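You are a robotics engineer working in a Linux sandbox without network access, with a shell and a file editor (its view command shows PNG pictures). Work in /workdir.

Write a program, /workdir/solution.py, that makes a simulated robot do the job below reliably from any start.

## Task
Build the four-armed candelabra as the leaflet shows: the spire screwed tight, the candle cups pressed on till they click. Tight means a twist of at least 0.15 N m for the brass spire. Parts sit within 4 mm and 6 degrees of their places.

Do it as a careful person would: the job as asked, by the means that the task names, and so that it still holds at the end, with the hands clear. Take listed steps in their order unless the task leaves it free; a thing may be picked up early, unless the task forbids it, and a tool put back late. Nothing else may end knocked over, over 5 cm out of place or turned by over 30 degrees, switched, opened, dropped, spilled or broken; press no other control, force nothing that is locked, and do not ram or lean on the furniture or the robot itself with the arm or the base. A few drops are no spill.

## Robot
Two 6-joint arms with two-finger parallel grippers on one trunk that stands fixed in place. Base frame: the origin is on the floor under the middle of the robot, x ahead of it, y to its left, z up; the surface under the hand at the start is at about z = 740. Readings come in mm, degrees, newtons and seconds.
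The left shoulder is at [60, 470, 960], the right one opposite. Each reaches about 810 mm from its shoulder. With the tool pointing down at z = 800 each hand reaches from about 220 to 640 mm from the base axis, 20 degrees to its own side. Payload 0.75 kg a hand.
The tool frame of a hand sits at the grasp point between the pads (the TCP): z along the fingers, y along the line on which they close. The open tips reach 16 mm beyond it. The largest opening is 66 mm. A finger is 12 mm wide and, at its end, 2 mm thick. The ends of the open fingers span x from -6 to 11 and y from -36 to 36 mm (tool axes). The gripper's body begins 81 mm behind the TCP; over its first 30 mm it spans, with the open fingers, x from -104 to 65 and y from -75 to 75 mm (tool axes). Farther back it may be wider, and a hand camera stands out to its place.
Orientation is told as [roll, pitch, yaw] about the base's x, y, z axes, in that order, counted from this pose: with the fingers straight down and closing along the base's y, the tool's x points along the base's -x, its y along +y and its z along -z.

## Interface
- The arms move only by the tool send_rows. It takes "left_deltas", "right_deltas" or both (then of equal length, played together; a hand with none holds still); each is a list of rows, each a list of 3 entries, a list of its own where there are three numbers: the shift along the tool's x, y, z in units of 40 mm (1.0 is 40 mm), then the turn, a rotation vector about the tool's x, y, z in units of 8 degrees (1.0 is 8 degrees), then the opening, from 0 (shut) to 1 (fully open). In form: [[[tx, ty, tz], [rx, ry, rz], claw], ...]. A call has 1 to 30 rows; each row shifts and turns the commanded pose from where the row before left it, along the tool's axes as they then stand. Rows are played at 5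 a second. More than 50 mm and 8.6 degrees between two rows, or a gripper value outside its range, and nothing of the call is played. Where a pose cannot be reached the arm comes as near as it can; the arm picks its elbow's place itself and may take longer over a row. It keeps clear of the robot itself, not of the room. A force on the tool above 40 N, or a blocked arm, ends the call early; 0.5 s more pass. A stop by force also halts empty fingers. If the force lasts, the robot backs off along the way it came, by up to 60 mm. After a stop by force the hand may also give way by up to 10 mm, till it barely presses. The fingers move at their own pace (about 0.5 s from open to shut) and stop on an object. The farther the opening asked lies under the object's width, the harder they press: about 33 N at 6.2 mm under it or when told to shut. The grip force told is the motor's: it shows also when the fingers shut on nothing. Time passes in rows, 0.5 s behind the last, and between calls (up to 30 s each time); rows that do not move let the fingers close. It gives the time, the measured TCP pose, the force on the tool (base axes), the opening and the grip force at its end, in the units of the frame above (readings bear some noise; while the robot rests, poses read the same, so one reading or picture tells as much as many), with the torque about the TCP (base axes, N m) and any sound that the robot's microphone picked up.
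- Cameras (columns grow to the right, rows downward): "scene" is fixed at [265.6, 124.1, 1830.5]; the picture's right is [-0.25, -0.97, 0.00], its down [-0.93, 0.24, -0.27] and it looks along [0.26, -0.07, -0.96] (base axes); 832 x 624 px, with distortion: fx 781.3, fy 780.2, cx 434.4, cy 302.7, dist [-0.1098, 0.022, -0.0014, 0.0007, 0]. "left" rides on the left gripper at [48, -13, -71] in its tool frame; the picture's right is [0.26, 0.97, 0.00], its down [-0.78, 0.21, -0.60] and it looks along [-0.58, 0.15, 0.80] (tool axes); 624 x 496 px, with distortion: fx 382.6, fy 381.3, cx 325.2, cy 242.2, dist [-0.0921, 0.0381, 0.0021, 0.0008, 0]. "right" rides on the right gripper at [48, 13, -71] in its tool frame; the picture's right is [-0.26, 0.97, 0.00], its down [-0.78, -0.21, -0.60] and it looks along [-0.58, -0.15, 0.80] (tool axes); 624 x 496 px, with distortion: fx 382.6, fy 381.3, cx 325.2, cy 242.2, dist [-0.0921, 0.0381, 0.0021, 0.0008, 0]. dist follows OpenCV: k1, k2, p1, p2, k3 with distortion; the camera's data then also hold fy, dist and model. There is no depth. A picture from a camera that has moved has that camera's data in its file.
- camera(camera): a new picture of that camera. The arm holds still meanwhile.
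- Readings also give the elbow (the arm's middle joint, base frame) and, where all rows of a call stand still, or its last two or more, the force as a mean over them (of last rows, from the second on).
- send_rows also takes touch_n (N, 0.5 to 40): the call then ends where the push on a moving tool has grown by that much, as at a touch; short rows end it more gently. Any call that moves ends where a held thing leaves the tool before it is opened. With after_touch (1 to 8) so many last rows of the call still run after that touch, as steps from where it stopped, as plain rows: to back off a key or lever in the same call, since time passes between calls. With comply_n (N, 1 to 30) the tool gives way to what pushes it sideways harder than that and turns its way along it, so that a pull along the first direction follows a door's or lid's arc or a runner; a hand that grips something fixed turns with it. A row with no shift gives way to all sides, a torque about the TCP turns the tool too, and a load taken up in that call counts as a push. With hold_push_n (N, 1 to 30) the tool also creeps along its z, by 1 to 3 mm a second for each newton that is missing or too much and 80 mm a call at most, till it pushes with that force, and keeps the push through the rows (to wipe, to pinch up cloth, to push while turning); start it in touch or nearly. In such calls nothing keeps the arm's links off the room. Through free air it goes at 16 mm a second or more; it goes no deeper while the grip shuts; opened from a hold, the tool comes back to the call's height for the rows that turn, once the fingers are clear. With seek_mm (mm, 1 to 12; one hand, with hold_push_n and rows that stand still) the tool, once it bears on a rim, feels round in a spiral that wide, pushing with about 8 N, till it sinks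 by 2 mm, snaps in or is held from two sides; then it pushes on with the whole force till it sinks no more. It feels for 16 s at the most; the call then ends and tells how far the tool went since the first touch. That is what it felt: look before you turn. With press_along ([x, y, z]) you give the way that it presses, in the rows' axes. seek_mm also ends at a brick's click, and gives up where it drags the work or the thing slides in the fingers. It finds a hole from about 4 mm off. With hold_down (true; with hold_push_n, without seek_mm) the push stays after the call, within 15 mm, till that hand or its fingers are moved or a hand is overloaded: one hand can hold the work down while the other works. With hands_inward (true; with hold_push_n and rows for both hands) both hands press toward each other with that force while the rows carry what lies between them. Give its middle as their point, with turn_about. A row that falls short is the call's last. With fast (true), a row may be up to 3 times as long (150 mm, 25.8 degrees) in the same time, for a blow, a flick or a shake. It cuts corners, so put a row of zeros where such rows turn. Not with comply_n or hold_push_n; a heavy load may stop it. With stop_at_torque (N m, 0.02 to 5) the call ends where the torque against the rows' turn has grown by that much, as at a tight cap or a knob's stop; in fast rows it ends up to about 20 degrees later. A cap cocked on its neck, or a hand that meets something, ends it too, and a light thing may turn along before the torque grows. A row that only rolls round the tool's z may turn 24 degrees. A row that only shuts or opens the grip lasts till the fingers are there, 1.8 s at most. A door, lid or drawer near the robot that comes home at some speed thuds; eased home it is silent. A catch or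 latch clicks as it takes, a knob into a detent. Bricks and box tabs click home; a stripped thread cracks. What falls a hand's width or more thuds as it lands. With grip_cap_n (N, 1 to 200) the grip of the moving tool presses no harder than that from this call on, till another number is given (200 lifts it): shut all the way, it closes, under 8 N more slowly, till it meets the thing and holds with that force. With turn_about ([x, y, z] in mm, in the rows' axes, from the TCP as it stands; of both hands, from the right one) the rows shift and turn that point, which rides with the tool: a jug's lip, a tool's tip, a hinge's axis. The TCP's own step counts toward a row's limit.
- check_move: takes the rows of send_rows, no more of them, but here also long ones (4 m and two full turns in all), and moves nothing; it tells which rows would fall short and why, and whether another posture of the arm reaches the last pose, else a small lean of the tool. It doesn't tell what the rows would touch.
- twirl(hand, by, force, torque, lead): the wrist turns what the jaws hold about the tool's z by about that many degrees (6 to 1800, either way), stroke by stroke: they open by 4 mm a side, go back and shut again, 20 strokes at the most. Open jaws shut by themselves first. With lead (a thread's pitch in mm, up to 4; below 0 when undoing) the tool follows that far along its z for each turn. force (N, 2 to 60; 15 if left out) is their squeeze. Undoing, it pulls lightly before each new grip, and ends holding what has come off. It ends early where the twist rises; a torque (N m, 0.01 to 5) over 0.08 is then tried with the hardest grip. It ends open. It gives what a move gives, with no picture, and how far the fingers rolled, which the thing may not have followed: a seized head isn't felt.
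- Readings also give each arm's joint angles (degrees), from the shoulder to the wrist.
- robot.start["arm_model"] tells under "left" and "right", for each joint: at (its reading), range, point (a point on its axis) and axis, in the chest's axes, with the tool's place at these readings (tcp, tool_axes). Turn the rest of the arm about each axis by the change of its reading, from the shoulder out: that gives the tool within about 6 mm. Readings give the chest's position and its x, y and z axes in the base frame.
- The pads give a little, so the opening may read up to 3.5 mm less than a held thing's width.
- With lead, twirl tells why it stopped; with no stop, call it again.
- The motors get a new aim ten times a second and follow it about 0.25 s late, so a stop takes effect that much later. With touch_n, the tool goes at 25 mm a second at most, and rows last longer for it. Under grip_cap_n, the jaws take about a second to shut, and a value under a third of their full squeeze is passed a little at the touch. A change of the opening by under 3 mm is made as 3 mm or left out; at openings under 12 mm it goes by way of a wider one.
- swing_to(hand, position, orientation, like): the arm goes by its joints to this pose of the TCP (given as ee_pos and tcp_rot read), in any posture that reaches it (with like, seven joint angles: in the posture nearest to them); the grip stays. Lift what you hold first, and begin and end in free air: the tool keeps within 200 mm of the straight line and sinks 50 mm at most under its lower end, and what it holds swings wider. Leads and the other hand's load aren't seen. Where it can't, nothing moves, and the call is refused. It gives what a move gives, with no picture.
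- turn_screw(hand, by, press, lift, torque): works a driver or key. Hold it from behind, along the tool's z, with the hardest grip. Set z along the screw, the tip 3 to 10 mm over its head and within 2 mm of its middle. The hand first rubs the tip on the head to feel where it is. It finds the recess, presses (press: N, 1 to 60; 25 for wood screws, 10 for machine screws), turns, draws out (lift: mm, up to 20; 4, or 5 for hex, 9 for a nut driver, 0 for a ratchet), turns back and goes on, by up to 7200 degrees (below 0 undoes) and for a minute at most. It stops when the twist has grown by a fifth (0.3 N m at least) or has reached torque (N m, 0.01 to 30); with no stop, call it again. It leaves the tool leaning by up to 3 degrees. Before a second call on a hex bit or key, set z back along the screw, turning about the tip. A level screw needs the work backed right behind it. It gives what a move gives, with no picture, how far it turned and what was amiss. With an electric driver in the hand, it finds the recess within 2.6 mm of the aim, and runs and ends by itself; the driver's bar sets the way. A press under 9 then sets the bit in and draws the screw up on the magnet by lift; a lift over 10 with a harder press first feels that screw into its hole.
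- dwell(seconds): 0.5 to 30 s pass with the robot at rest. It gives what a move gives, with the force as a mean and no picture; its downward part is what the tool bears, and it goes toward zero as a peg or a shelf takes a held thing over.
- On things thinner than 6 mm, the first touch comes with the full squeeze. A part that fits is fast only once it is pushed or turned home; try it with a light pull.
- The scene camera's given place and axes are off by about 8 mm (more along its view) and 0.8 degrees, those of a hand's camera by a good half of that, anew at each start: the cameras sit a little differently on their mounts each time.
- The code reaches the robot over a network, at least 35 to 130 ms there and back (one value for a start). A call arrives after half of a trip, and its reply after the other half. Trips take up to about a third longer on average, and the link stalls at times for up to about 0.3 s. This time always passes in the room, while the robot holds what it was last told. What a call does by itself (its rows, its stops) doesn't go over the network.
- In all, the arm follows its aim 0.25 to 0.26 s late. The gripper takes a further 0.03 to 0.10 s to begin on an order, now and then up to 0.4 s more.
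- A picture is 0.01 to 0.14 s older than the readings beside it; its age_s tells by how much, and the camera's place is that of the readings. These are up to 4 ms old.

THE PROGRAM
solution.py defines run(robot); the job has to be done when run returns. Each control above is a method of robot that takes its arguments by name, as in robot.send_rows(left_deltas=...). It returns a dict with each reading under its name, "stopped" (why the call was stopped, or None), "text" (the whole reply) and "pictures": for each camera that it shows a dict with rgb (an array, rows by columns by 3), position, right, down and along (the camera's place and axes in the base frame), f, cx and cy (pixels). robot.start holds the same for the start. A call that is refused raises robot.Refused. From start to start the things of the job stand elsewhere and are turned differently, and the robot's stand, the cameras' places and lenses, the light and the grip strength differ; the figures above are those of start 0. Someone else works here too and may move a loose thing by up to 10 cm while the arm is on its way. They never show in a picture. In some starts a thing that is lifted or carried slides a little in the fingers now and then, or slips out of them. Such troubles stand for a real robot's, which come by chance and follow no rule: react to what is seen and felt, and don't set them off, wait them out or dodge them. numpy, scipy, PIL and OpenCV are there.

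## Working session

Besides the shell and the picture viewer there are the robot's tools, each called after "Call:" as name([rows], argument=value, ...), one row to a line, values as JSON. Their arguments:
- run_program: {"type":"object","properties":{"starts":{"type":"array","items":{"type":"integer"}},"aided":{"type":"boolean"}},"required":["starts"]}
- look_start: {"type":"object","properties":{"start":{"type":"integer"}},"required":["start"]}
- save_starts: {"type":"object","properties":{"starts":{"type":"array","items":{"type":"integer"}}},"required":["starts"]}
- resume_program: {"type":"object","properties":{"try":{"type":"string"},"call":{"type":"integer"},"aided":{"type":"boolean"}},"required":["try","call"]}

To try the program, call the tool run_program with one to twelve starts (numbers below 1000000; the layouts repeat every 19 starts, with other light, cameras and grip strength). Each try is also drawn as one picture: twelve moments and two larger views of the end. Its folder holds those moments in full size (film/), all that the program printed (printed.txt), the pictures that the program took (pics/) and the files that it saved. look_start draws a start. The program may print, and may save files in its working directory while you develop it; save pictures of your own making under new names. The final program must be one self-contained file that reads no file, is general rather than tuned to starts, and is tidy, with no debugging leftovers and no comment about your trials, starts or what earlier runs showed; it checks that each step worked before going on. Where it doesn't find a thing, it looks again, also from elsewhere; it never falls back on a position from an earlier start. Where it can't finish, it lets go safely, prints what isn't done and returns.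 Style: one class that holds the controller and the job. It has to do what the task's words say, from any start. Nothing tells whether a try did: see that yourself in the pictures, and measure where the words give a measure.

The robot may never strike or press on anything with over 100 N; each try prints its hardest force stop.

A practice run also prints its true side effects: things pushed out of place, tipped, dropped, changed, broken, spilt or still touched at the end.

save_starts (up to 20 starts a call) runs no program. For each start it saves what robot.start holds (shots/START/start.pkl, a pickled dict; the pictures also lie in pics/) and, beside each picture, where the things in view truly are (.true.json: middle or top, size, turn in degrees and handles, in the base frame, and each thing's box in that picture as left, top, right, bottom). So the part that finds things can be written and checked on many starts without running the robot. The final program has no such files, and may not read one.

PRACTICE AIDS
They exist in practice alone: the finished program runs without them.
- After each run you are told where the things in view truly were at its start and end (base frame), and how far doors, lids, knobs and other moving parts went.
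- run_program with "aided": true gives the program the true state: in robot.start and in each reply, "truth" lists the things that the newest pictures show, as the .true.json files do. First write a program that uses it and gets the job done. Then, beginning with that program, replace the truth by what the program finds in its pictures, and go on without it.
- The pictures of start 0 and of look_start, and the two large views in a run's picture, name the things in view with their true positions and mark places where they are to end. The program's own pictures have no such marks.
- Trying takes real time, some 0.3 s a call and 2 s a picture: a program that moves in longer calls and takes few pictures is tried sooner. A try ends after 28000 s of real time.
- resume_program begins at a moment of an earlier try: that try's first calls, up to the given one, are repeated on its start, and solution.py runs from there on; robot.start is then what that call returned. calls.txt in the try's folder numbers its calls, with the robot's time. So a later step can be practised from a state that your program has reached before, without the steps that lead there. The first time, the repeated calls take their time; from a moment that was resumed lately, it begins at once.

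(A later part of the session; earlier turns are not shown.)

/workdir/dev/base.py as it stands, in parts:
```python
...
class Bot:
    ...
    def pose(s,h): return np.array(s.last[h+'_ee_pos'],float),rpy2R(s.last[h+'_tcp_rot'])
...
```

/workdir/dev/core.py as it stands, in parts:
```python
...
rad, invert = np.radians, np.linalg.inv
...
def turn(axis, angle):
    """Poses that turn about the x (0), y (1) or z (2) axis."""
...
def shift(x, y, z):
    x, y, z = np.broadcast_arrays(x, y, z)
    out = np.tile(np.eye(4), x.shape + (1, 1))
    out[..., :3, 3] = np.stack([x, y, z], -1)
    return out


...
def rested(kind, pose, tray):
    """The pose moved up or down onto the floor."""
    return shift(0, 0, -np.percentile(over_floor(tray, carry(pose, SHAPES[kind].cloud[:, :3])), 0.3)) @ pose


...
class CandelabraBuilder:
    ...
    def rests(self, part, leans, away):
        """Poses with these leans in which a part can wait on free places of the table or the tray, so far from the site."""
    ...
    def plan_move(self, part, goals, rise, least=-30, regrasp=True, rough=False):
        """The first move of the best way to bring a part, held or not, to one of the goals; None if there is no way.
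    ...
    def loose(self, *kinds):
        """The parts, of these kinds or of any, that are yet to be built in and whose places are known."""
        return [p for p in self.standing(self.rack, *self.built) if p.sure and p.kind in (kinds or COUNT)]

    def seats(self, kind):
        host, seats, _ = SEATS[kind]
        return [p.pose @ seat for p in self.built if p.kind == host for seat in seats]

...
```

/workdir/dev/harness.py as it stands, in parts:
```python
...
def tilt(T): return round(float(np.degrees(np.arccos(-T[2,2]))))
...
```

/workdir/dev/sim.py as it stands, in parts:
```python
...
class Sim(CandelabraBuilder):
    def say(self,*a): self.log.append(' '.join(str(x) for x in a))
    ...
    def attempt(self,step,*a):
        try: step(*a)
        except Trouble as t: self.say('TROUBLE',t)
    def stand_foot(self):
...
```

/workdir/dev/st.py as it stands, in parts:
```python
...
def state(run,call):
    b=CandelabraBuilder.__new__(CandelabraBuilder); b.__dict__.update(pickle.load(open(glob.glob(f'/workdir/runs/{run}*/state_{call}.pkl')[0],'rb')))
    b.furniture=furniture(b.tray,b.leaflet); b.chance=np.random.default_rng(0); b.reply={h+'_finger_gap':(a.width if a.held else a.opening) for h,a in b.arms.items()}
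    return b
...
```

```bash
cd /workdir/dev && sed -i 's/except Trouble/except RuntimeError/' sim.py && (timeout 560 python sim.py 0 2 4 6 8 10 12 14 16 18 > sim_c.txt 2>&1 & timeout 560 python sim.py 1 3 5 7 9 11 13 15 17 > sim_d.txt 2>&1; wait); cat sim_c.txt sim_d.txt | grep -v "is built" | sed 's/pan:r0\.[5-9] | //g'
```

```text
0 70s stem:l0.6 | hub:l0.6 | knop:r0.5 | spire:l-4.8 >(247,133) spire:l-2.9 >(275,140) spire:l-0.5 | arm:r-4.7 >(298,-288) arm:r-1.5P | arm:l-1.1P | arm:l-5.5 >(372,292) arm:l-1.5P | arm:l-3.5P >(512,282U) arm:l-0.1 | cup:r0.7 | cup:r0.6 | cup:r-0.0 | cup:r0.7 |
2 96s stem:l0.9 | hub:l0.5 | knop:l0.6 | spire:l-5.0 >(335,309) spire:l-2.9 >(290,140) spire:l-0.5 | arm:l-0.7P | arm:l-0.9P | arm:l-3.4P >(510,324U) arm:l-0.6P | arm:l-7.0P >(309,308) arm:l-3.3P >(510,324U) arm:l-0.2 | cup:r-0.0 | cup:r0.4 | cup:l-2.8 >(344,296) cup:l0.5 | cup:r0.6 |
4 59s stem:l0.9 | hub:l0.5 | knop:l0.6 | spire:l-4.6 >(321,255) spire:l-2.8 >(275,140) spire:l-0.5 | arm:r-0.9P | arm:l-0.6P | arm:l-0.6P | arm:l-1.2P | cup:l-0.0 | cup:l-2.4 | cup:r-2.3 >(326,-284) cup:r-2.6 >(470,-19) cup:l0.5 | cup:r0.7 |
6 57s stem:l0.8 | hub:l0.6 | knop:r0.5 | spire:l-2.0(rough) >(290,140) spire:l-0.2 | arm:l-0.7P | arm:l-0.9P | arm:l-1.0P | arm:l-8.6P >(309,308) arm:l-3.3P >(523,320U) arm:l-0.2 | cup:r0.5 | cup:r0.8 | cup:r0.3 | cup:l-4.8 >(470,19) cup:r0.5 |
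8 39s stem:l0.4 | hub:l0.1 | knop:l-0.2 | spire:r-5.5 >(342,-328) spire:r-2.9 >(290,-180) spire:r-0.6 | arm:l-0.7P | arm:l-0.7P | arm:l-1.2P | arm:l-1.8P | cup:r0.3 | cup:r0.5 | cup:r-0.1 | cup:r0.3 |
10 75s clear arm stem:l-0.8 >(318,251) stem:l0.7 | hub:l0.4 | knop:l0.5 | spire:r-3.1 >(335,-300) spire:r-0.7 | arm:r-1.8P | arm:l-0.6P | arm:l-3.7P >(519,221U) arm:l-0.6P | arm:l-2.1 >(344,317) STOCK arm:l-0.4P >(519,221U) arm:l1.0P | cup:r-1.3 >(330,-282) cup:r0.7 | cup:r0.9 | cup:r0.6 | cup:l-0.9(rough) >(335,261) cup:l0.7 |
12 56s stem:l0.7 | hub:l0.6 | knop:l-0.6 | spire:l-4.1 >(290,140) spire:l-0.5 | arm:l-0.7P | arm:l-0.6P | arm:l-3.4P >(518,271U) arm:l-0.6P | arm:l-7.1 >(361,252) arm:l-3.4P >(517,321U) arm:l-0.2 | cup:l0.5 | cup:r0.6 | cup:r0.4 | cup:r-1.1 |
14 62s stem:l-0.9 >(352,309) stem:l0.7 | hub:l0.6 | knop:r0.2 | spire:r-6.2 >(315,-280) spire:r-2.8 >(290,-180) spire:r-0.6 | arm:l-1.1P | arm:l-0.6P | arm:l-4.3P >(511,276U) arm:l-0.6P | arm:l-3.4P >(511,276U) arm:l-0.2 | cup:r0.3 | cup:r0.4 | cup:r0.4 | cup:r-2.4 |
1 69s stem:l0.7 | hub:l0.5 | knop:r0.6 | spire:r-5.0 >(321,-275) spire:r-3.0 >(290,-180) spire:r-0.7 | arm:l-0.7P | arm:l-1.1P | arm:l-3.6P >(527,282U) arm:l-0.6P | arm:l-3.3P >(527,282U) arm:l-0.1 | cup:l-2.4 >(326,264) cup:l0.7 | cup:r0.4 | cup:r0.5 | cup:r0.7 |
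3 63s clear arm stem:l0.7 | hub:l-0.4 | knop:l0.6 | spire:l-3.2 >(290,140) spire:l-0.5 | arm:r-1.5P | arm:l-0.6P | arm:l-4.3P >(507,306U) arm:l-0.6P | arm:l-3.0P >(507,306U) arm:l-0.1 | cup:r-0.0 | cup:r-0.0 | cup:r-1.8 >(326,-284) cup:r0.7 | SHOVE cup r [   4. -154.   -0.] 40 cup:r-0.4 |
5 59s stem:l0.8 | hub:l0.5 | knop:l0.6 | arm:l-1.6 SHOVE spire l [  2. 140.   0.] 51 RAKED >(323,243) SHOVE spire l [  2. 154.   0.] 30 spire:l-3.2 >(335,360) spire:l0.2 | arm:l-1.0P | arm:l-0.5P | arm:l-3.7P >(533,311U) arm:l-0.6P | arm:l-3.4P >(533,311U) arm:l-0.2 | cup:r0.4 | cup:r-0.6 | cup:r0.6 | cup:r-1.7 >(326,-284) cup:r0.7 |
7 65s stem:l0.7 | hub:l0.2 | knop:l0.3 | spire:r-4.2 >(290,-180) spire:r-0.6 | arm:l-3.9P >(520,272U) arm:l-0.7P | arm:l-1.1P | arm:l-1.4P | arm:l-6.7P >(309,308) arm:l-3.2P >(520,272U) arm:l-0.0 | cup:r0.0 | cup:r0.6 | cup:r0.7 | cup:l-3.2 >(326,264) cup:l0.6 |
9 32s stem:l0.9 | hub:l0.6 | knop:l0.5 | spire:l-3.2 >(335,300) spire:l-0.6 | arm:l-0.7P | arm:l-0.8P | arm:l-0.7P | arm:l-3.5P >(514,269U) arm:l-0.2 | cup:r0.5 | cup:r0.5 | cup:r0.4 | cup:r0.7 |
11 55s clear arm stem:l-1.0 >(352,309) stem:l0.7 | hub:l0.4 | knop:r0.5 | cup:r0.5 >(335,-300) arm:r-2.8 SHOVE spire r [  -0. -140.   -0.] 51 RAKED >(563,-94) STOCK SHOVE spire r [  -0. -147.   -0.] 30 spire:r0.1(rough) >(265,-126) spire:r-0.6 >(290,-140) spire:r0.3 | arm:r-3.2P | arm:l-1.8P | arm:l-1.1P | arm:l-3.5P >(523,220U) arm:l-0.6P | cup:r0.8 | cup:r0.9 | cup:r1.4 | cup:r-3.8 >(326,-284) cup:r0.7 |
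13 64s stem:l0.1 | hub:l0.5 | knop:l0.6 | spire:r-4.6 >(342,-328) spire:r-3.0 >(290,-180) spire:r-0.7 | arm:l-0.7P | arm:l-0.8P | arm:l-1.0P | arm:l-3.1P >(529,319U) arm:l-0.1 | cup:l0.5 | cup:r0.7 | cup:r0.4 | cup:l-2.0 >(288,233) STOCK cup:l-1.2 >(322,267) cup:l1.3 |
15 46s stem:l0.7 | hub:l0.6 | knop:l-0.0 | spire:r-4.8 >(328,-272) spire:r-3.0 >(290,-180) spire:r-0.6 | arm:l-0.7P | arm:l-3.9 >(264,208) arm:l-0.9P | arm:l-2.7P | arm:l-3.7P >(521,274U) arm:l-0.1 | cup:l-1.3 | cup:r0.5 | cup:r-1.0 | cup:r0.5 |
17 56s stem:r0.3 | hub:l0.4 | knop:l0.1 | spire:l-4.8 >(335,309) spire:l-2.8 >(275,140) spire:l-0.6 | arm:l-0.7P | arm:l-1.1P | arm:l-3.9P >(523,250U) arm:l-0.6P | arm:l-4.0P >(524,300U) arm:l-0.6P | cup:r0.4 | cup:r0.6 | cup:r0.8 | cup:r0.1 |
```

```bash
cd /workdir/dev && cat > z12.py <<'EOF'
from sim import *
kind,lean=sys.argv[1],float(sys.argv[2])
for xy in ((330,200),(300,-160),(470,0),(480,-130),(560,100),(380,-400),(250,300)):
    b=state('039_start109',750); b.__class__=Sim; b.log=[]
    p=min(b.loose('pan'),key=lambda p:p.pose[2,3]); p.kind=kind; p.failures=1
    b.parts=[q for q in b.parts if q is p or any(q is r for r in b.built) or q.kind=='rack']
    p.pose=rested(kind,shift(*xy,750)@turn(0,rad(lean)),b.tray)
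    t=time.time()
    if kind=='cup':
        for s in b.seats('pan'): q=SimpleNamespace(kind='pan',pose=s,sure=True,fast=True); b.parts.append(q); b.built.append(q)
    for k in range(6):
        n=len(b.built); b.attempt(b.advance)
        if not p.sure: b.say('lean',180-tilt(p.pose)); break
        if len(b.built)>n: break
    print(xy,f'{time.time()-t:.0f}s',' '.join(b.log),flush=True)
EOF
timeout 500 python z12.py pan 180 > /tmp/a.txt 2>&1 & timeout 500 python z12.py cup 180 > /tmp/b.txt 2>&1; wait; cat /tmp/a.txt /tmp/b.txt
```

```text
(330, 200) 5s pan:l-1.9(rough) >(338,283) lean 100
(300, -160) 5s pan:r-1.9(rough) >(293,-203) lean 100
(470, 0) 77s pan:r-1.8(rough) >(337,-304) lean 100
(480, -130) 10s pan:r-2.8(rough) >(529,-5) lean 75
(560, 100) 30s SHOVE pan l [ -1. 147.   0.] 20 pan:l-3.1(rough) >(338,283) lean 75
(380, -400) 5s pan:r-1.8(rough) >(293,-203) lean 100
(250, 300) 5s pan:l-2.0(rough) >(338,283) lean 100
(330, 200) 5s cup:l-3.9 >(344,296) cup:l1.1 |
(300, -160) 9s cup:r-3.7 >(344,-316) cup:r0.4 |
(470, 0) 10s cup:r-3.7 >(344,-316) cup:r0.4 |
(480, -130) 10s cup:r-3.7 >(344,-316) cup:r0.4 |
(560, 100) 4s cup:l-4.5 >(344,296) cup:l1.1 |
(380, -400) 9s cup:r-3.7 >(344,-316) cup:r0.4 |
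(250, 300) 4s cup:l-3.6 >(344,296) cup:l1.1 |
```

```bash
cd /workdir/dev && cat > z13.py <<'EOF'
from sim import *
for xy in ((330,200),(300,-160),(480,-130),(380,-400))[int(sys.argv[1])::2]:
    b=state('039_start109',750)
    p=min(b.loose('pan'),key=lambda p:p.pose[2,3]); p.failures=0
    b.parts=[q for q in b.parts if q is p or any(q is r for r in b.built) or q.kind=='rack']
    p.pose=rested('pan',shift(*xy,750)@turn(0,np.pi),b.tray)
    for rough in (False,True):
      for up in (0,10,20):
        r=[]
        for lean in (60,70,80,90,100):
            m=b.plan_move(p,shift(0,0,up)@b.rests(p,[lean,-lean],180),None,regrasp=False,rough=rough)
            r.append(m and f'{m.score:.1f}/{tilt(p.pose@m.grasp)}/{tilt(m.end@m.grasp)}')
        print(xy,rough,up,r,flush=True)
EOF
timeout 500 python z13.py 0 > /tmp/a.txt 2>&1 & timeout 500 python z13.py 1 > /tmp/b.txt 2>&1; wait; cat /tmp/a.txt /tmp/b.txt
```

```text
(330, 200) False 0 [None, None, None, None, None]
(330, 200) False 10 [None, None, None, None, None]
(330, 200) False 20 [None, None, None, None, None]
(330, 200) True 0 [None, None, None, None, '-2.0/20/60']
(330, 200) True 10 [None, None, None, '-2.7/20/70', '-1.9/20/60']
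(330, 200) True 20 [None, None, None, '-2.0/20/70', '-1.9/20/60']
(480, -130) False 0 [None, None, None, None, None]
(480, -130) False 10 [None, None, None, None, None]
(480, -130) False 20 [None, None, None, None, None]
(480, -130) True 0 [None, None, '-2.0/40/139', '-1.9/40/129', '-1.7/40/70']
(480, -130) True 10 [None, '-3.2/40/149', '-1.9/40/139', '-1.9/40/129', '-1.7/40/70']
(480, -130) True 20 [None, '-2.1/40/149', '-1.9/40/139', '-1.7/40/77', '-1.6/40/70']
(300, -160) False 0 [None, None, None, None, None]
(300, -160) False 10 [None, None, None, None, None]
(300, -160) False 20 [None, None, None, None, None]
(300, -160) True 0 [None, None, None, None, '-2.0/20/61']
(300, -160) True 10 [None, None, None, '-2.6/20/71', '-1.9/20/61']
(300, -160) True 20 [None, None, None, '-2.0/20/71', '-1.9/20/61']
(380, -400) False 0 [None, None, None, None, None]
(380, -400) False 10 [None, None, None, None, None]
(380, -400) False 20 [None, None, None, None, None]
(380, -400) True 0 [None, None, None, None, '-1.9/20/61']
(380, -400) True 10 [None, None, None, '-2.6/20/71', '-1.9/20/61']
(380, -400) True 20 [None, None, None, '-2.0/20/71', '-1.9/20/61']
```

```bash
cd /workdir; ls; ls src dev; wc -l src/*.py; ls runs | tail -12
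```

```text
__pycache__
dev
pics
runs
shots
solution.py
src
start0
surv
view
dev:
__pycache__
an1.py
base.py
c1.py
c2.py
c3.py
c4.py
c5.py
calall.py
calls.py
carve.py
col.py
col2.py
core.py
design.py
e1.py
e10.py
e11.py
e12.py
e2.py
e3.py
e4.py
e40.py
e41.py
e42.py
e5.py
e6.py
e7.py
e8.py
e9.py
e_x.py
ed.py
exp1.py
exp2.py
exp3.py
exp4.py
exp5.py
exp6.py
exp7.py
exp8.py
f1.py
f2.py
f3.py
f4.py
f5.py
figs.py
fitkin.py
full.py
g1.py
g2.py
harness.py
j1.py
k2.py
k3.py
k4.py
k5.py
k6.py
m1.py
mem.py
mem2.py
mk.sh
mont.py
mont2.py
p1.py
p2.py
p3.py
p4.py
p5.py
p6.py
p7.py
pk.py
ps.py
r1.py
r2.py
s1.py
s2.py
sfm.py
shapefit.py
sheet.py
show.py
sim.py
sim_a.txt
sim_b.txt
sim_c.txt
sim_d.txt
slips.py
src_bak1
src_bak2
src_bak3
st.py
sum.sh
t1.py
t2.py
t3.py
t31.py
t32.py
t33.py
t34.py
t_r0.py
t_r1.py
t_r2.py
t_r3.py
t_r4.py
t_r5.py
t_r6.py
t_r7.py
t_r8.py
top.py
u.py
unused.py
x30.py
x31.py
x64.py
x75.py
x76.py
x84.py
y1.py
y2.py
y3.py
z1.py
z10.py
z11.py
z12.py
z13.py
z2.py
z3.py
z4.py
z5.py
z6.py
z7.py
z8.py
z9.py

src:
a_kin.py
b_cam.py
c_shape.py
c_sparts.py
d_fit.py
e_find.py
f_room.py
m_ctl.py
n_plan.py
o_job.py
z_run.py
   155 src/a_kin.py
   107 src/b_cam.py
    96 src/c_shape.py
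    39 src/c_sparts.py
   218 src/d_fit.py
   235 src/e_find.py
   200 src/f_room.py
   250 src/m_ctl.py
   316 src/n_plan.py
   765 src/o_job.py
     4 src/z_run.py
  2385 total
038_start92
038_start93
039_start100
039_start101
039_start102
039_start105
039_start106
039_start109
039_start113
039_start96
039_start97
039_start99
```

```bash
cd /workdir; cat src/n_plan.py
```

```text
    # ------------------------------------------------------------ planning

    def standing(self, *but):
        """The parts that are known to stand or lie somewhere."""
        but += tuple(arm.held for arm in self.arms.values())
        return [p for p in self.parts if p.sure and not any(p is b for b in but)]

    def room(self, *but):
        """The furniture and the parts as obstacles, the lost ones where they were last."""
        parts = self.standing(*but) + [p for p in self.parts if not p.sure]
        return self.furniture + [shape_obstacle(SHAPES[p.kind], p.pose) for p in parts]

    def other_arm(self, hand):
        """The other arm and what it holds, as obstacles."""
        other = OTHER[hand]
        arm, blocks = self.arms[other], arm_blocks(other, self.joints(other), self.gap(other))
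        held = [shape_obstacle(SHAPES[arm.held.kind], self.tool(other) @ arm.grip)] if arm.held else []
        return [block_obstacle(*b) for b in blocks] + held

    def ease(self, hand, q):
        """How well the arm works in these postures: about 0 if well, and minus infinity if not at all."""
        motors = q - self.arms[hand].errors[:6]
        margin = np.degrees(np.minimum(motors - JOINT_MIN, JOINT_MAX - motors))
        with np.errstate(invalid="ignore", over="ignore"):
            strain = np.sum([0, 0.5, 1, 0.5, 1, 0.5] * np.exp(-margin / [9, 4, 12, 9, 14, 9]), -1)
            return np.where(margin.min(-1) > 0, -strain, -np.inf)

    def options(self, hand, kind, poses, grips, rise, seat=False):
        """Rates taking or putting a part at each pose, in each of its like turns and with each grasp.

        Obstacles are left for check, which is only asked about the options that matter."""
        spins = symmetries(kind)
        poses = poses[:, None] @ spins
        score = np.full(poses.shape[:2] + grips.widths.shape, -np.inf, np.float16)
        for some in in_chunks(np.arange(len(poses)), 1 + 50000 // score[0].size):
            heights = ((invert(self.tray) @ poses[some])[:, :, None, 2:3] @ grips.tools)[..., 0, :]
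            likely = (heights[..., 2] < 0.2) & (np.abs(heights[..., 1]) < 0.75) & (heights[..., 3] > 5)
            if seat and kind == "spire":
                likely &= (grips.tools[:, 2, 2] < -np.cos(rad(6))) & (grips.tools[:, 2, 3] < 24)
            likely[likely] = np.all(heights[likely] @ HAND_CORNERS.T > -GRAZE, -1)
            pose, spin, grip = np.nonzero(likely)
            tools = poses[some[pose], spin] @ grips.tools[grip]
            score[some[pose], spin, grip] = self.ease(hand, inverse(hand, tools)) - (0.5 if seat else 1.5) * tools[:, 2, 1] ** 2
        return SimpleNamespace(hand=hand, poses=poses, spins=spins, grips=grips, rise=rise, seat=seat, score=score,
                               best=score.max(1).astype(np.float32), checked=set())

    def check(self, table, entry, room):
        """Lowers the score of one option by how tight its way in and out is."""
        hand, grips, (pose, spin, grip) = table.hand, table.grips, entry
        tool = table.poses[pose, spin] @ grips.tools[grip]
        up = shift(0, 0, np.linspace(0, table.rise, int(table.rise / 16) + 2)[1:]) @ tool
        q = inverse(hand, np.concatenate([tool @ shift(0, 0, -np.array([0, 8, 22, HOVER])), up]))
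        ease, spare = self.ease(hand, q), np.inf
        if ease.min() == -np.inf or np.abs(np.diff(q[np.r_[3:-1:-1, 4:len(q)]], axis=0)).max() > 0.5:
            spare = -1
        for postures, gap in [(q[:1], grips.openings[grip]), (q[1:4], grips.openings[grip]), (q[4:], grips.widths[grip]),
                              (q[3:4], grips.openings[grip] if table.seat else OPEN)]:
            spare = spare if spare < 0 else min(spare, spare_room(room, hand, postures, gap).min() + grips.leeways[grip])
        table.score[entry] -= np.exp(-spare / 3) + 0.5 * (ease[0] - ease.min()) if spare >= 0 else np.inf
        table.best[pose, grip] = table.score[pose, :, grip].max()
        table.checked.add(entry)

    def best_moves(self, takes, goals, rests, room, least):
        """The best chain of moves from a take, by way of rests, to a goal; None if none scores above the least.

        Each argument holds one table for each hand. Returns the chain's score and its first move."""
        merits = takes[0].grips.merits
        while True:
            holding, resting = [np.array([t.best.max(0) for t in goals])], []
            for _ in range(int(np.clip(-least / 6, 2, 4)) if rests else 0):
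                at_rest = np.array([t.best for t in rests])
                resting.append(np.max(at_rest + (merits + holding[-1])[:, None], (0, 2)) - REGRASP)
                holding.append(np.maximum(holding[-1], np.max(at_rest + resting[-1][:, None], 1)))
            total = np.array([t.best[0] for t in takes]) + merits + holding[-1]
            if total.max() <= least:
                return None
            hand, grip = np.unravel_index(total.argmax(), total.shape)
            chain = [(takes[hand], 0, grip)]
            for level in range(len(resting), 0, -1):
                if holding[level][hand, grip] > holding[level - 1][hand, grip]:
                    rest = np.argmax(at_rest[hand, :, grip] + resting[level - 1])
                    chain.append((rests[hand], rest, grip))
                    onward = at_rest[:, rest] + merits + holding[level - 1]
                    hand, grip = np.unravel_index(onward.argmax(), onward.shape)
                    chain.append((rests[hand], rest, grip))
            chain.append((goals[hand], goals[hand].best[:, grip].argmax(), grip))
            chain = [(table, (pose, table.score[pose, :, grip].argmax(), grip)) for table, pose, grip in chain]
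            if all(entry in table.checked for table, entry in chain):
                (take, (_, spin, grip)), (put, (goal, put_spin, _)) = chain[:2]
                return SimpleNamespace(score=total.max(), hand=take.hand, grasp=take.spins[spin] @ take.grips.tools[grip],
                                       width=take.grips.widths[grip], opening=take.grips.openings[grip],
                                       firm=not take.grips.leeways[grip], end=put.poses[goal, put_spin],
                                       goal=goal if len(chain) == 2 else None)
            for table, entry in chain:
                if entry not in table.checked:
                    self.check(table, entry, room)

    def rests(self, part, leans, away):
        """Poses with these leans in which a part can wait on free places of the table or the tray, so far from the site."""
        shape, spots = SHAPES[part.kind], lattice(np.arange(275, 560, 15.0), np.arange(-440, 441, 20.0), [TABLE])
        spots[:, 2] -= over_floor(self.tray, spots)
        others = [shape_obstacle(SHAPES[p.kind], p.pose) for p in self.standing(part)] + self.furniture[2:]
        spokes = np.vstack([turn(2, np.arange(12) * np.pi / 6)[:, :3, 0], [0, 0, 0]])
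        free = distances(others, spots[:, None] + 0.8 * shape.reach * spokes + [0, 0, 8]).min(1) > 14
        free &= np.abs(over_floor(self.tray, spots[:, None] + (0.8 * shape.reach + 11) * spokes)).max(1) < FELT / 2
        centre = self.built[0].pose if self.built else self.site
        spots = spots[free & (norm(spots[:, :2] - centre[:2, 3]) > away + shape.reach)]
        spots = np.unique([spots[norm(spots[:, :2] - wish).argmin()] for wish in WAITING_PLACES], axis=0)
        turns = [turn(2, yaw) @ turn(int(part.kind != "arm"), rad(lean)) @ shift(*-shape.middle)
                 for lean in leans for yaw in rad(np.arange(0, 360, 15) if lean else np.arange(0, 90, 15)[:1 + 2 * shape.folds])]
        poses = [rested(part.kind, shift(*spot) @ t, self.tray) for spot in spots for t in turns]
        if part.kind == "arm" and leans is RESTS["arm"]:
            room, body = self.room(part, self.rack), shape.cloud[::4, :3]
            upright = [self.rack.pose @ shift(0, y, 0) @ way for y in RACK_HOLES for way in QUARTERS[::2]]
            poses += [pose for pose in upright if distances(room, carry(pose, body)).min() > 6]
        return np.array(poses)

    def choice_of(self, part, found):
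        """A table of grasps whose merits are shuffled the more, the more often the part has given trouble."""
        grips = grasp_table(found)
        grips.merits = grips.merits + 0.25 * min(part.failures, 4) * self.chance.normal(size=len(found))
        return grips

    def plan_take(self, part, room, rough=False):
        """The best grasp of a part, whatever is to follow; None if there is none."""
        grips = self.choice_of(part, grasps(part.kind, rough))
        takes = [self.options(hand, part.kind, part.pose[None], grips, LIFT) for hand in HANDS]
        return self.best_moves(takes, takes, [], room, -30)

    def plan_move(self, part, goals, rise, least=-30, regrasp=True, rough=False):
        """The first move of the best way to bring a part, held or not, to one of the goals; None if there is no way.

        The goals are seats that it enters from the height rise, or without that places to set it down."""
        room, holder = self.room(part), next((arm for arm in self.arms.values() if arm.held is part), None)
        hold = [(invert(holder.grip), holder.width, holder.release, 0.0, 2.5)] if holder else []
        grips = self.choice_of(part, hold + grasps(part.kind, rough) * (regrasp or not holder))
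        takes = [self.options(hand, part.kind, part.pose[None], grips, LIFT) for hand in HANDS]
        fits = [self.options(hand, part.kind, goals, grips, rise or LIFT, bool(rise)) for hand in HANDS]
        for take, put in zip(takes, fits) if holder else ():
            take.checked, take.best[:] = {(0, spin, 0) for spin in range(len(take.spins))}, -np.inf
            take.best[0, 0] = 0 if holder is self.arms[take.hand] else -np.inf
            put.best[:, 0] += 0 if holder.firm or not rise else -np.inf
        move = self.best_moves(takes, fits, [], room, least)
        least = move.score if move else least
        if regrasp and least < -REGRASP and (holder or self.best_moves(takes, takes, [], room, -30)):
            poses = self.rests(part, RESTS[part.kind], 100)
            rests = [self.options(hand, part.kind, poses, grips, LIFT) for hand in HANDS]
            move = self.best_moves(takes, fits, rests, room, least) or move
        return move

    def plan_aside(self, part, rough=False):
        """The move that takes a part out of the way: to a pose in which it rests, or else as upright as can be."""
        for leans in [RESTS[part.kind]] + [[lean, -lean] for lean in range(25, 180, 25)]:
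            move = self.plan_move(part, self.rests(part, leans, 180), None, regrasp=False, rough=rough)
            if move:
                move.steady = leans is RESTS[part.kind]
                return move
        return None

    def plan_drag(self, foot, site):
        """The best grasp by which to slide the foot, which is too heavy to lift, to the site; None if there is none."""
        room, grips, end = self.room(foot), self.choice_of(foot, grasps("foot")), nearest_like("foot", site, foot.pose)
        way = np.array([nudged(foot.pose, share * step_between(foot.pose, end)) for share in np.linspace(0, 1, 6)])
        tables = [self.options(hand, "foot", way, grips, 10) for hand in HANDS]
        while True:
            total = np.array([table.score.mean(0) for table in tables]) + grips.merits
            hand, spin, grip = np.unravel_index(total.argmax(), total.shape)
            table = tables[hand]
            unchecked = [(pose, spin, grip) for pose in range(len(way)) if (pose, spin, grip) not in table.checked]
            if total.max() == -np.inf:
                return None
            if not unchecked:
                return SimpleNamespace(score=total.max(), hand=table.hand, grasp=table.spins[spin] @ grips.tools[grip],
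                                       width=grips.widths[grip], opening=grips.openings[grip], firm=True)
            self.check(table, unchecked[0], room)

    def slides(self, part):
        """The shifts along the table that bring a part nearer to a shoulder: the gain, the hand and the shift."""
        body = carry(part.pose, SHAPES[part.kind].cloud[::3, :3])
        middle = body.mean(0)
        for heading, length in lattice(rad(range(0, 360, 15)), [140, 80, 40]):
            slide = length * (self.tray @ turn(2, heading))[:3, 0]
            if middle[0] + slide[0] > 300 and distances(self.furniture, body + np.linspace(0, slide, 8)[:, None]).min() > -2.5:
                for hand in HANDS:
                    gain = norm(middle - shoulder(hand)) - norm(middle + slide - shoulder(hand))
                    if gain > 0.25 * length:
                        yield gain, hand, slide

    def can_sweep(self, hand, tool, slide, gap, part, rake=None):
        """Whether the hand can come down to this pose, shift against the part and rise again."""
        up, along = shift(0, 0, np.array([HOVER, 28, 12, 0])), shift(*np.linspace(0, slide, 16).T) @ tool
        q = inverse(hand, np.concatenate([up @ tool, along, up @ along[-1]]))
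        return (self.ease(hand, q).min() > -np.inf and spare_room(self.room(rake), hand, q[:4], gap).min() > 3
                and spare_room(self.room(part, rake), hand, q[4:], gap).min() > 3)

    def plan_push(self, part):
        """The best stroke by which the fingertips push a part toward a shoulder: the hand, its first pose and its shift."""
        body, room, strokes = carry(part.pose, SHAPES[part.kind].cloud[::3, :3]), self.room(), []
        behind, below, bearing, tilt, roll = lattice([7, 14, 24], [-3, 1, 5], *map(rad, (range(-90, 91, 15), range(0, 80, 10),
                                                                                         range(0, 360, 45)))).T
        middle, turns = body.mean(0), turn(2, bearing) @ turn(1, np.pi - tilt) @ turn(2, roll) @ shift(0, 0, -14)
        for gain, hand, slide in self.slides(part):
            way = unit(slide)
            tips = middle - np.outer(np.max((middle - body) @ way) + behind, way) - np.outer(below, UP)
            tools, slides = shift(*tips.T) @ turns, slide + np.outer(behind, way)
            ease = np.minimum(*(self.ease(hand, inverse(hand, t)) for t in (tools, shift(*slides.T) @ tools)))
            score = ease + gain / 25 + below / 6 - behind / 30 - 2 * np.abs(tools[:, :3, 1] @ way)
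            strokes += [(score[i], hand, tools[i], slides[i]) for i in np.flatnonzero(score > -np.inf)]
        for _, hand, tool, slide in sorted(strokes, key=lambda stroke: -stroke[0]):
            free = distances(room, hand_points(tool, PUSHING_GAP, COARSE_PROBES)).min() > 3
            if free and self.can_sweep(hand, tool, slide, PUSHING_GAP, part):
                return hand, tool, slide
        return None

    def rake_poses(self, part, hand, slide):
        """Poses of a scroll arm close behind a part, in which it takes the part along when it is shifted so."""
        body, rake = carry(part.pose, SHAPES[part.kind].inner), thinned(SHAPES["arm"].cloud[:, :3], 6)
        frame = facing(self.tray[:3, 2], slide, body.mean(0))
        floor, outline = -over_floor(self.tray, frame[:3, 3]), cKDTree(carry(invert(frame), body)[:, 1:])
        room, found = self.room(), []
        for _ in range(24):
            yaw, pitch, roll, back, aside = self.chance.uniform([0, 0, 0, 10, -20], [2 * np.pi] * 3 + [55, 20], (500, 5)).T
            poses = turn(2, yaw) @ turn(1, pitch) @ turn(0, roll)
            x, y, z = carry(poses, rake[carry(poses, rake)[..., 2].argmin(1), None])[:, 0].T
            poses = shift(-back - x, aside - y, floor + 4 - z) @ poses
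            points = carry(poses, rake)
            hits = (outline.query(points[..., 1:], distance_upper_bound=4)[0] < 4) & (points[..., 0] < 0)
            overlap = np.minimum(*(np.where(hits, side * points[..., 1], -np.inf).max(1) for side in (1, -1)))
            poses = frame @ poses[overlap > 6]
            swept = carry(poses, rake) + np.linspace(0, slide, 9)[:, None, None]
            found.append(poses[(distances(room, swept[0]).min(1) > 4.5) & (distances(self.furniture, swept).min((0, 2)) > 3.5)])
        poses = np.concatenate(found)
        return poses[np.argsort(norm(poses[:, :3, 3] - shoulder(hand)))[:400]]

    def plan_rake(self, part, rakes):
        """The move by which one of these scroll arms comes behind a part to sweep it toward a shoulder; None if there is none."""
        for _, hand, slide in sorted(self.slides(part), key=lambda s: norm(part.pose[:3, 3] + s[2] - shoulder(s[1]))):
            behind = self.rake_poses(part, hand, slide)
            for rake in rakes:
                poses = behind
                for _ in range(8):
                    move = len(poses) and self.plan_move(rake, poses, None, regrasp=False)
                    if not move:
                        break
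                    if self.can_sweep(move.hand, move.end @ move.grasp, slide, move.width, part, rake):
                        return SimpleNamespace(**vars(move), rake=rake, slide=slide)
                    poses = np.delete(poses, move.goal, 0)
        return None

    def route(self, hand, goal):
        """Postures by which the arm gets to the goal with room to spare."""
        arm, start, room = self.arms[hand], self.joints(hand), self.room() + self.other_arm(hand)
        load = carry(arm.grip, thinned(SHAPES[arm.held.kind].cloud[:, :3], 7)) if arm.held else None
        gap = self.gap(hand) if arm.held else arm.opening
        ends = forward(hand, np.array([start, goal]))
        spare_at_ends = spare_room(room, hand, np.array([start, goal]), gap, COARSE_PROBES, load)

        def passable(a, b, margin):
            count = int(np.abs(b - a) @ JOINT_LEVERS / 24) + 2
            q = np.linspace(a, b, count)
            tools = forward(hand, q)
            away = np.maximum(norm(tools[:, None, :3, 3] - ends[:, :3, 3]), 100 * norm(q[:, None] - [start, goal]))
            wanted = np.minimum(margin, (spare_at_ends - 1.5 + 0.2 * away).min(1))
            return all(np.all(spare_room(room, hand, q[k::4], gap, COARSE_PROBES, load) >= wanted[k::4]) for k in range(min(4, count)))

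        raised = shift(0, 0, np.array([50, 110, 180, 250]))[:, None] @ ends
        across = [nudged(a, step_between(a, b) * share) for a, b in raised for share in (1 / 3, 2 / 3)]
        tucked = np.array([start, goal]) + rad([[0, -15, 0, 0, 0, 0], [0, -35, 10, 0, 0, 0]])[:, None]
        vias = np.vstack([inverse(hand, np.concatenate([*raised, across, ends @ shift(0, 0, -70)])), *tucked, PARK])
        for margin, extra in ((16, 0), (12, 30), (5, 60)):
            scatter = np.linspace(start, goal, extra) + self.chance.normal(size=(extra, 6)) * rad([20, 20, 25, 30, 25, 30])
            nodes = np.vstack([vias, scatter])
            nodes = nodes[self.ease(hand, nodes) > -np.inf]
            nodes = np.vstack([start, goal, nodes[spare_room(room, hand, nodes, gap, COARSE_PROBES, load) > margin]])
            cost, clear = norm((nodes[:, None] - nodes) * JOINT_LEVERS) + 40, set()
            while True:
                before = sparse.csgraph.dijkstra(cost, indices=1, return_predecessors=True)[1]
                if before[0] < 0:
                    break
                path = [0]
                while path[-1] != 1:
                    path.append(before[path[-1]])
                for i, j in zip(path, path[1:]):
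                    if (i, j) not in clear and not passable(nodes[i], nodes[j], margin):
                        cost[i, j] = cost[j, i] = 0
                        break
                    clear.add((i, j))
                else:
                    return nodes[path[1:]]
        return None

    def viewpoints(self, hand, points, eyes, ranges=(170, 220, 290, 380), heights=(12, 28, 45, 62), avoid=()):
        """Postures, the best first, in which a hand's camera sees the points from another side than these eyes."""
        centre = points.mean(0)
        bearing, height, distance, roll = lattice(rad(np.arange(0, 360, 15)), rad(heights), ranges,
                                                  rad([0, -35, 35, -70, 70, -110, 110, 180])).T
        aimed = shift(*centre) @ turn(2, bearing) @ turn(0, -np.pi / 2 - height) @ turn(2, roll) @ shift(0, 0, -distance)
        cameras = aimed @ turn(0, rad(-9))
        q = inverse(hand, cameras @ invert(self.mount(hand)))
        score = 0.5 * self.ease(hand, q) - distance / 200 - 0.1 * np.nan_to_num(norm(q - self.joints(hand)))
        for eye in eyes:
            score -= 2.5 * np.abs(unit(aimed[:, :3, 2] * [2, 2, 1]) @ unit((centre - eye) * [2, 2, 1])) ** 3
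        room, cover, rated = self.room() + self.other_arm(hand) + list(avoid), cover_of(self.standing()), []
        cover = cover[norm(cover - centre) < 260]
        screens = arm_blocks(OTHER[hand], self.joints(OTHER[hand]), self.gap(OTHER[hand]))
        order = np.argsort(-score)[:np.sum(score > -np.inf)]
        for batch in (order[i:i + 20] for i in range(0, len(order), 20)):
            if len(rated) > 2 and score[batch[0]] < max(merit for merit, _ in rated):
                break
            for i in batch[spare_room(room, hand, q[batch], OPEN, COARSE_PROBES) > 14]:
                view = copy(self.sample_views[hand])
                view.pose, view.blocks = cameras[i], screens + hand_blocks(forward(hand, q[i]), OPEN)[:2]
                facing_eye = points + 6 * unit(cameras[i, :3, 3] - points)
                rated.append((score[i] - 4 * (1 - in_sight(view, facing_eye, cover).mean()), i))
        return [q[i] for _, i in sorted(rated, reverse=True)[:5]]
```

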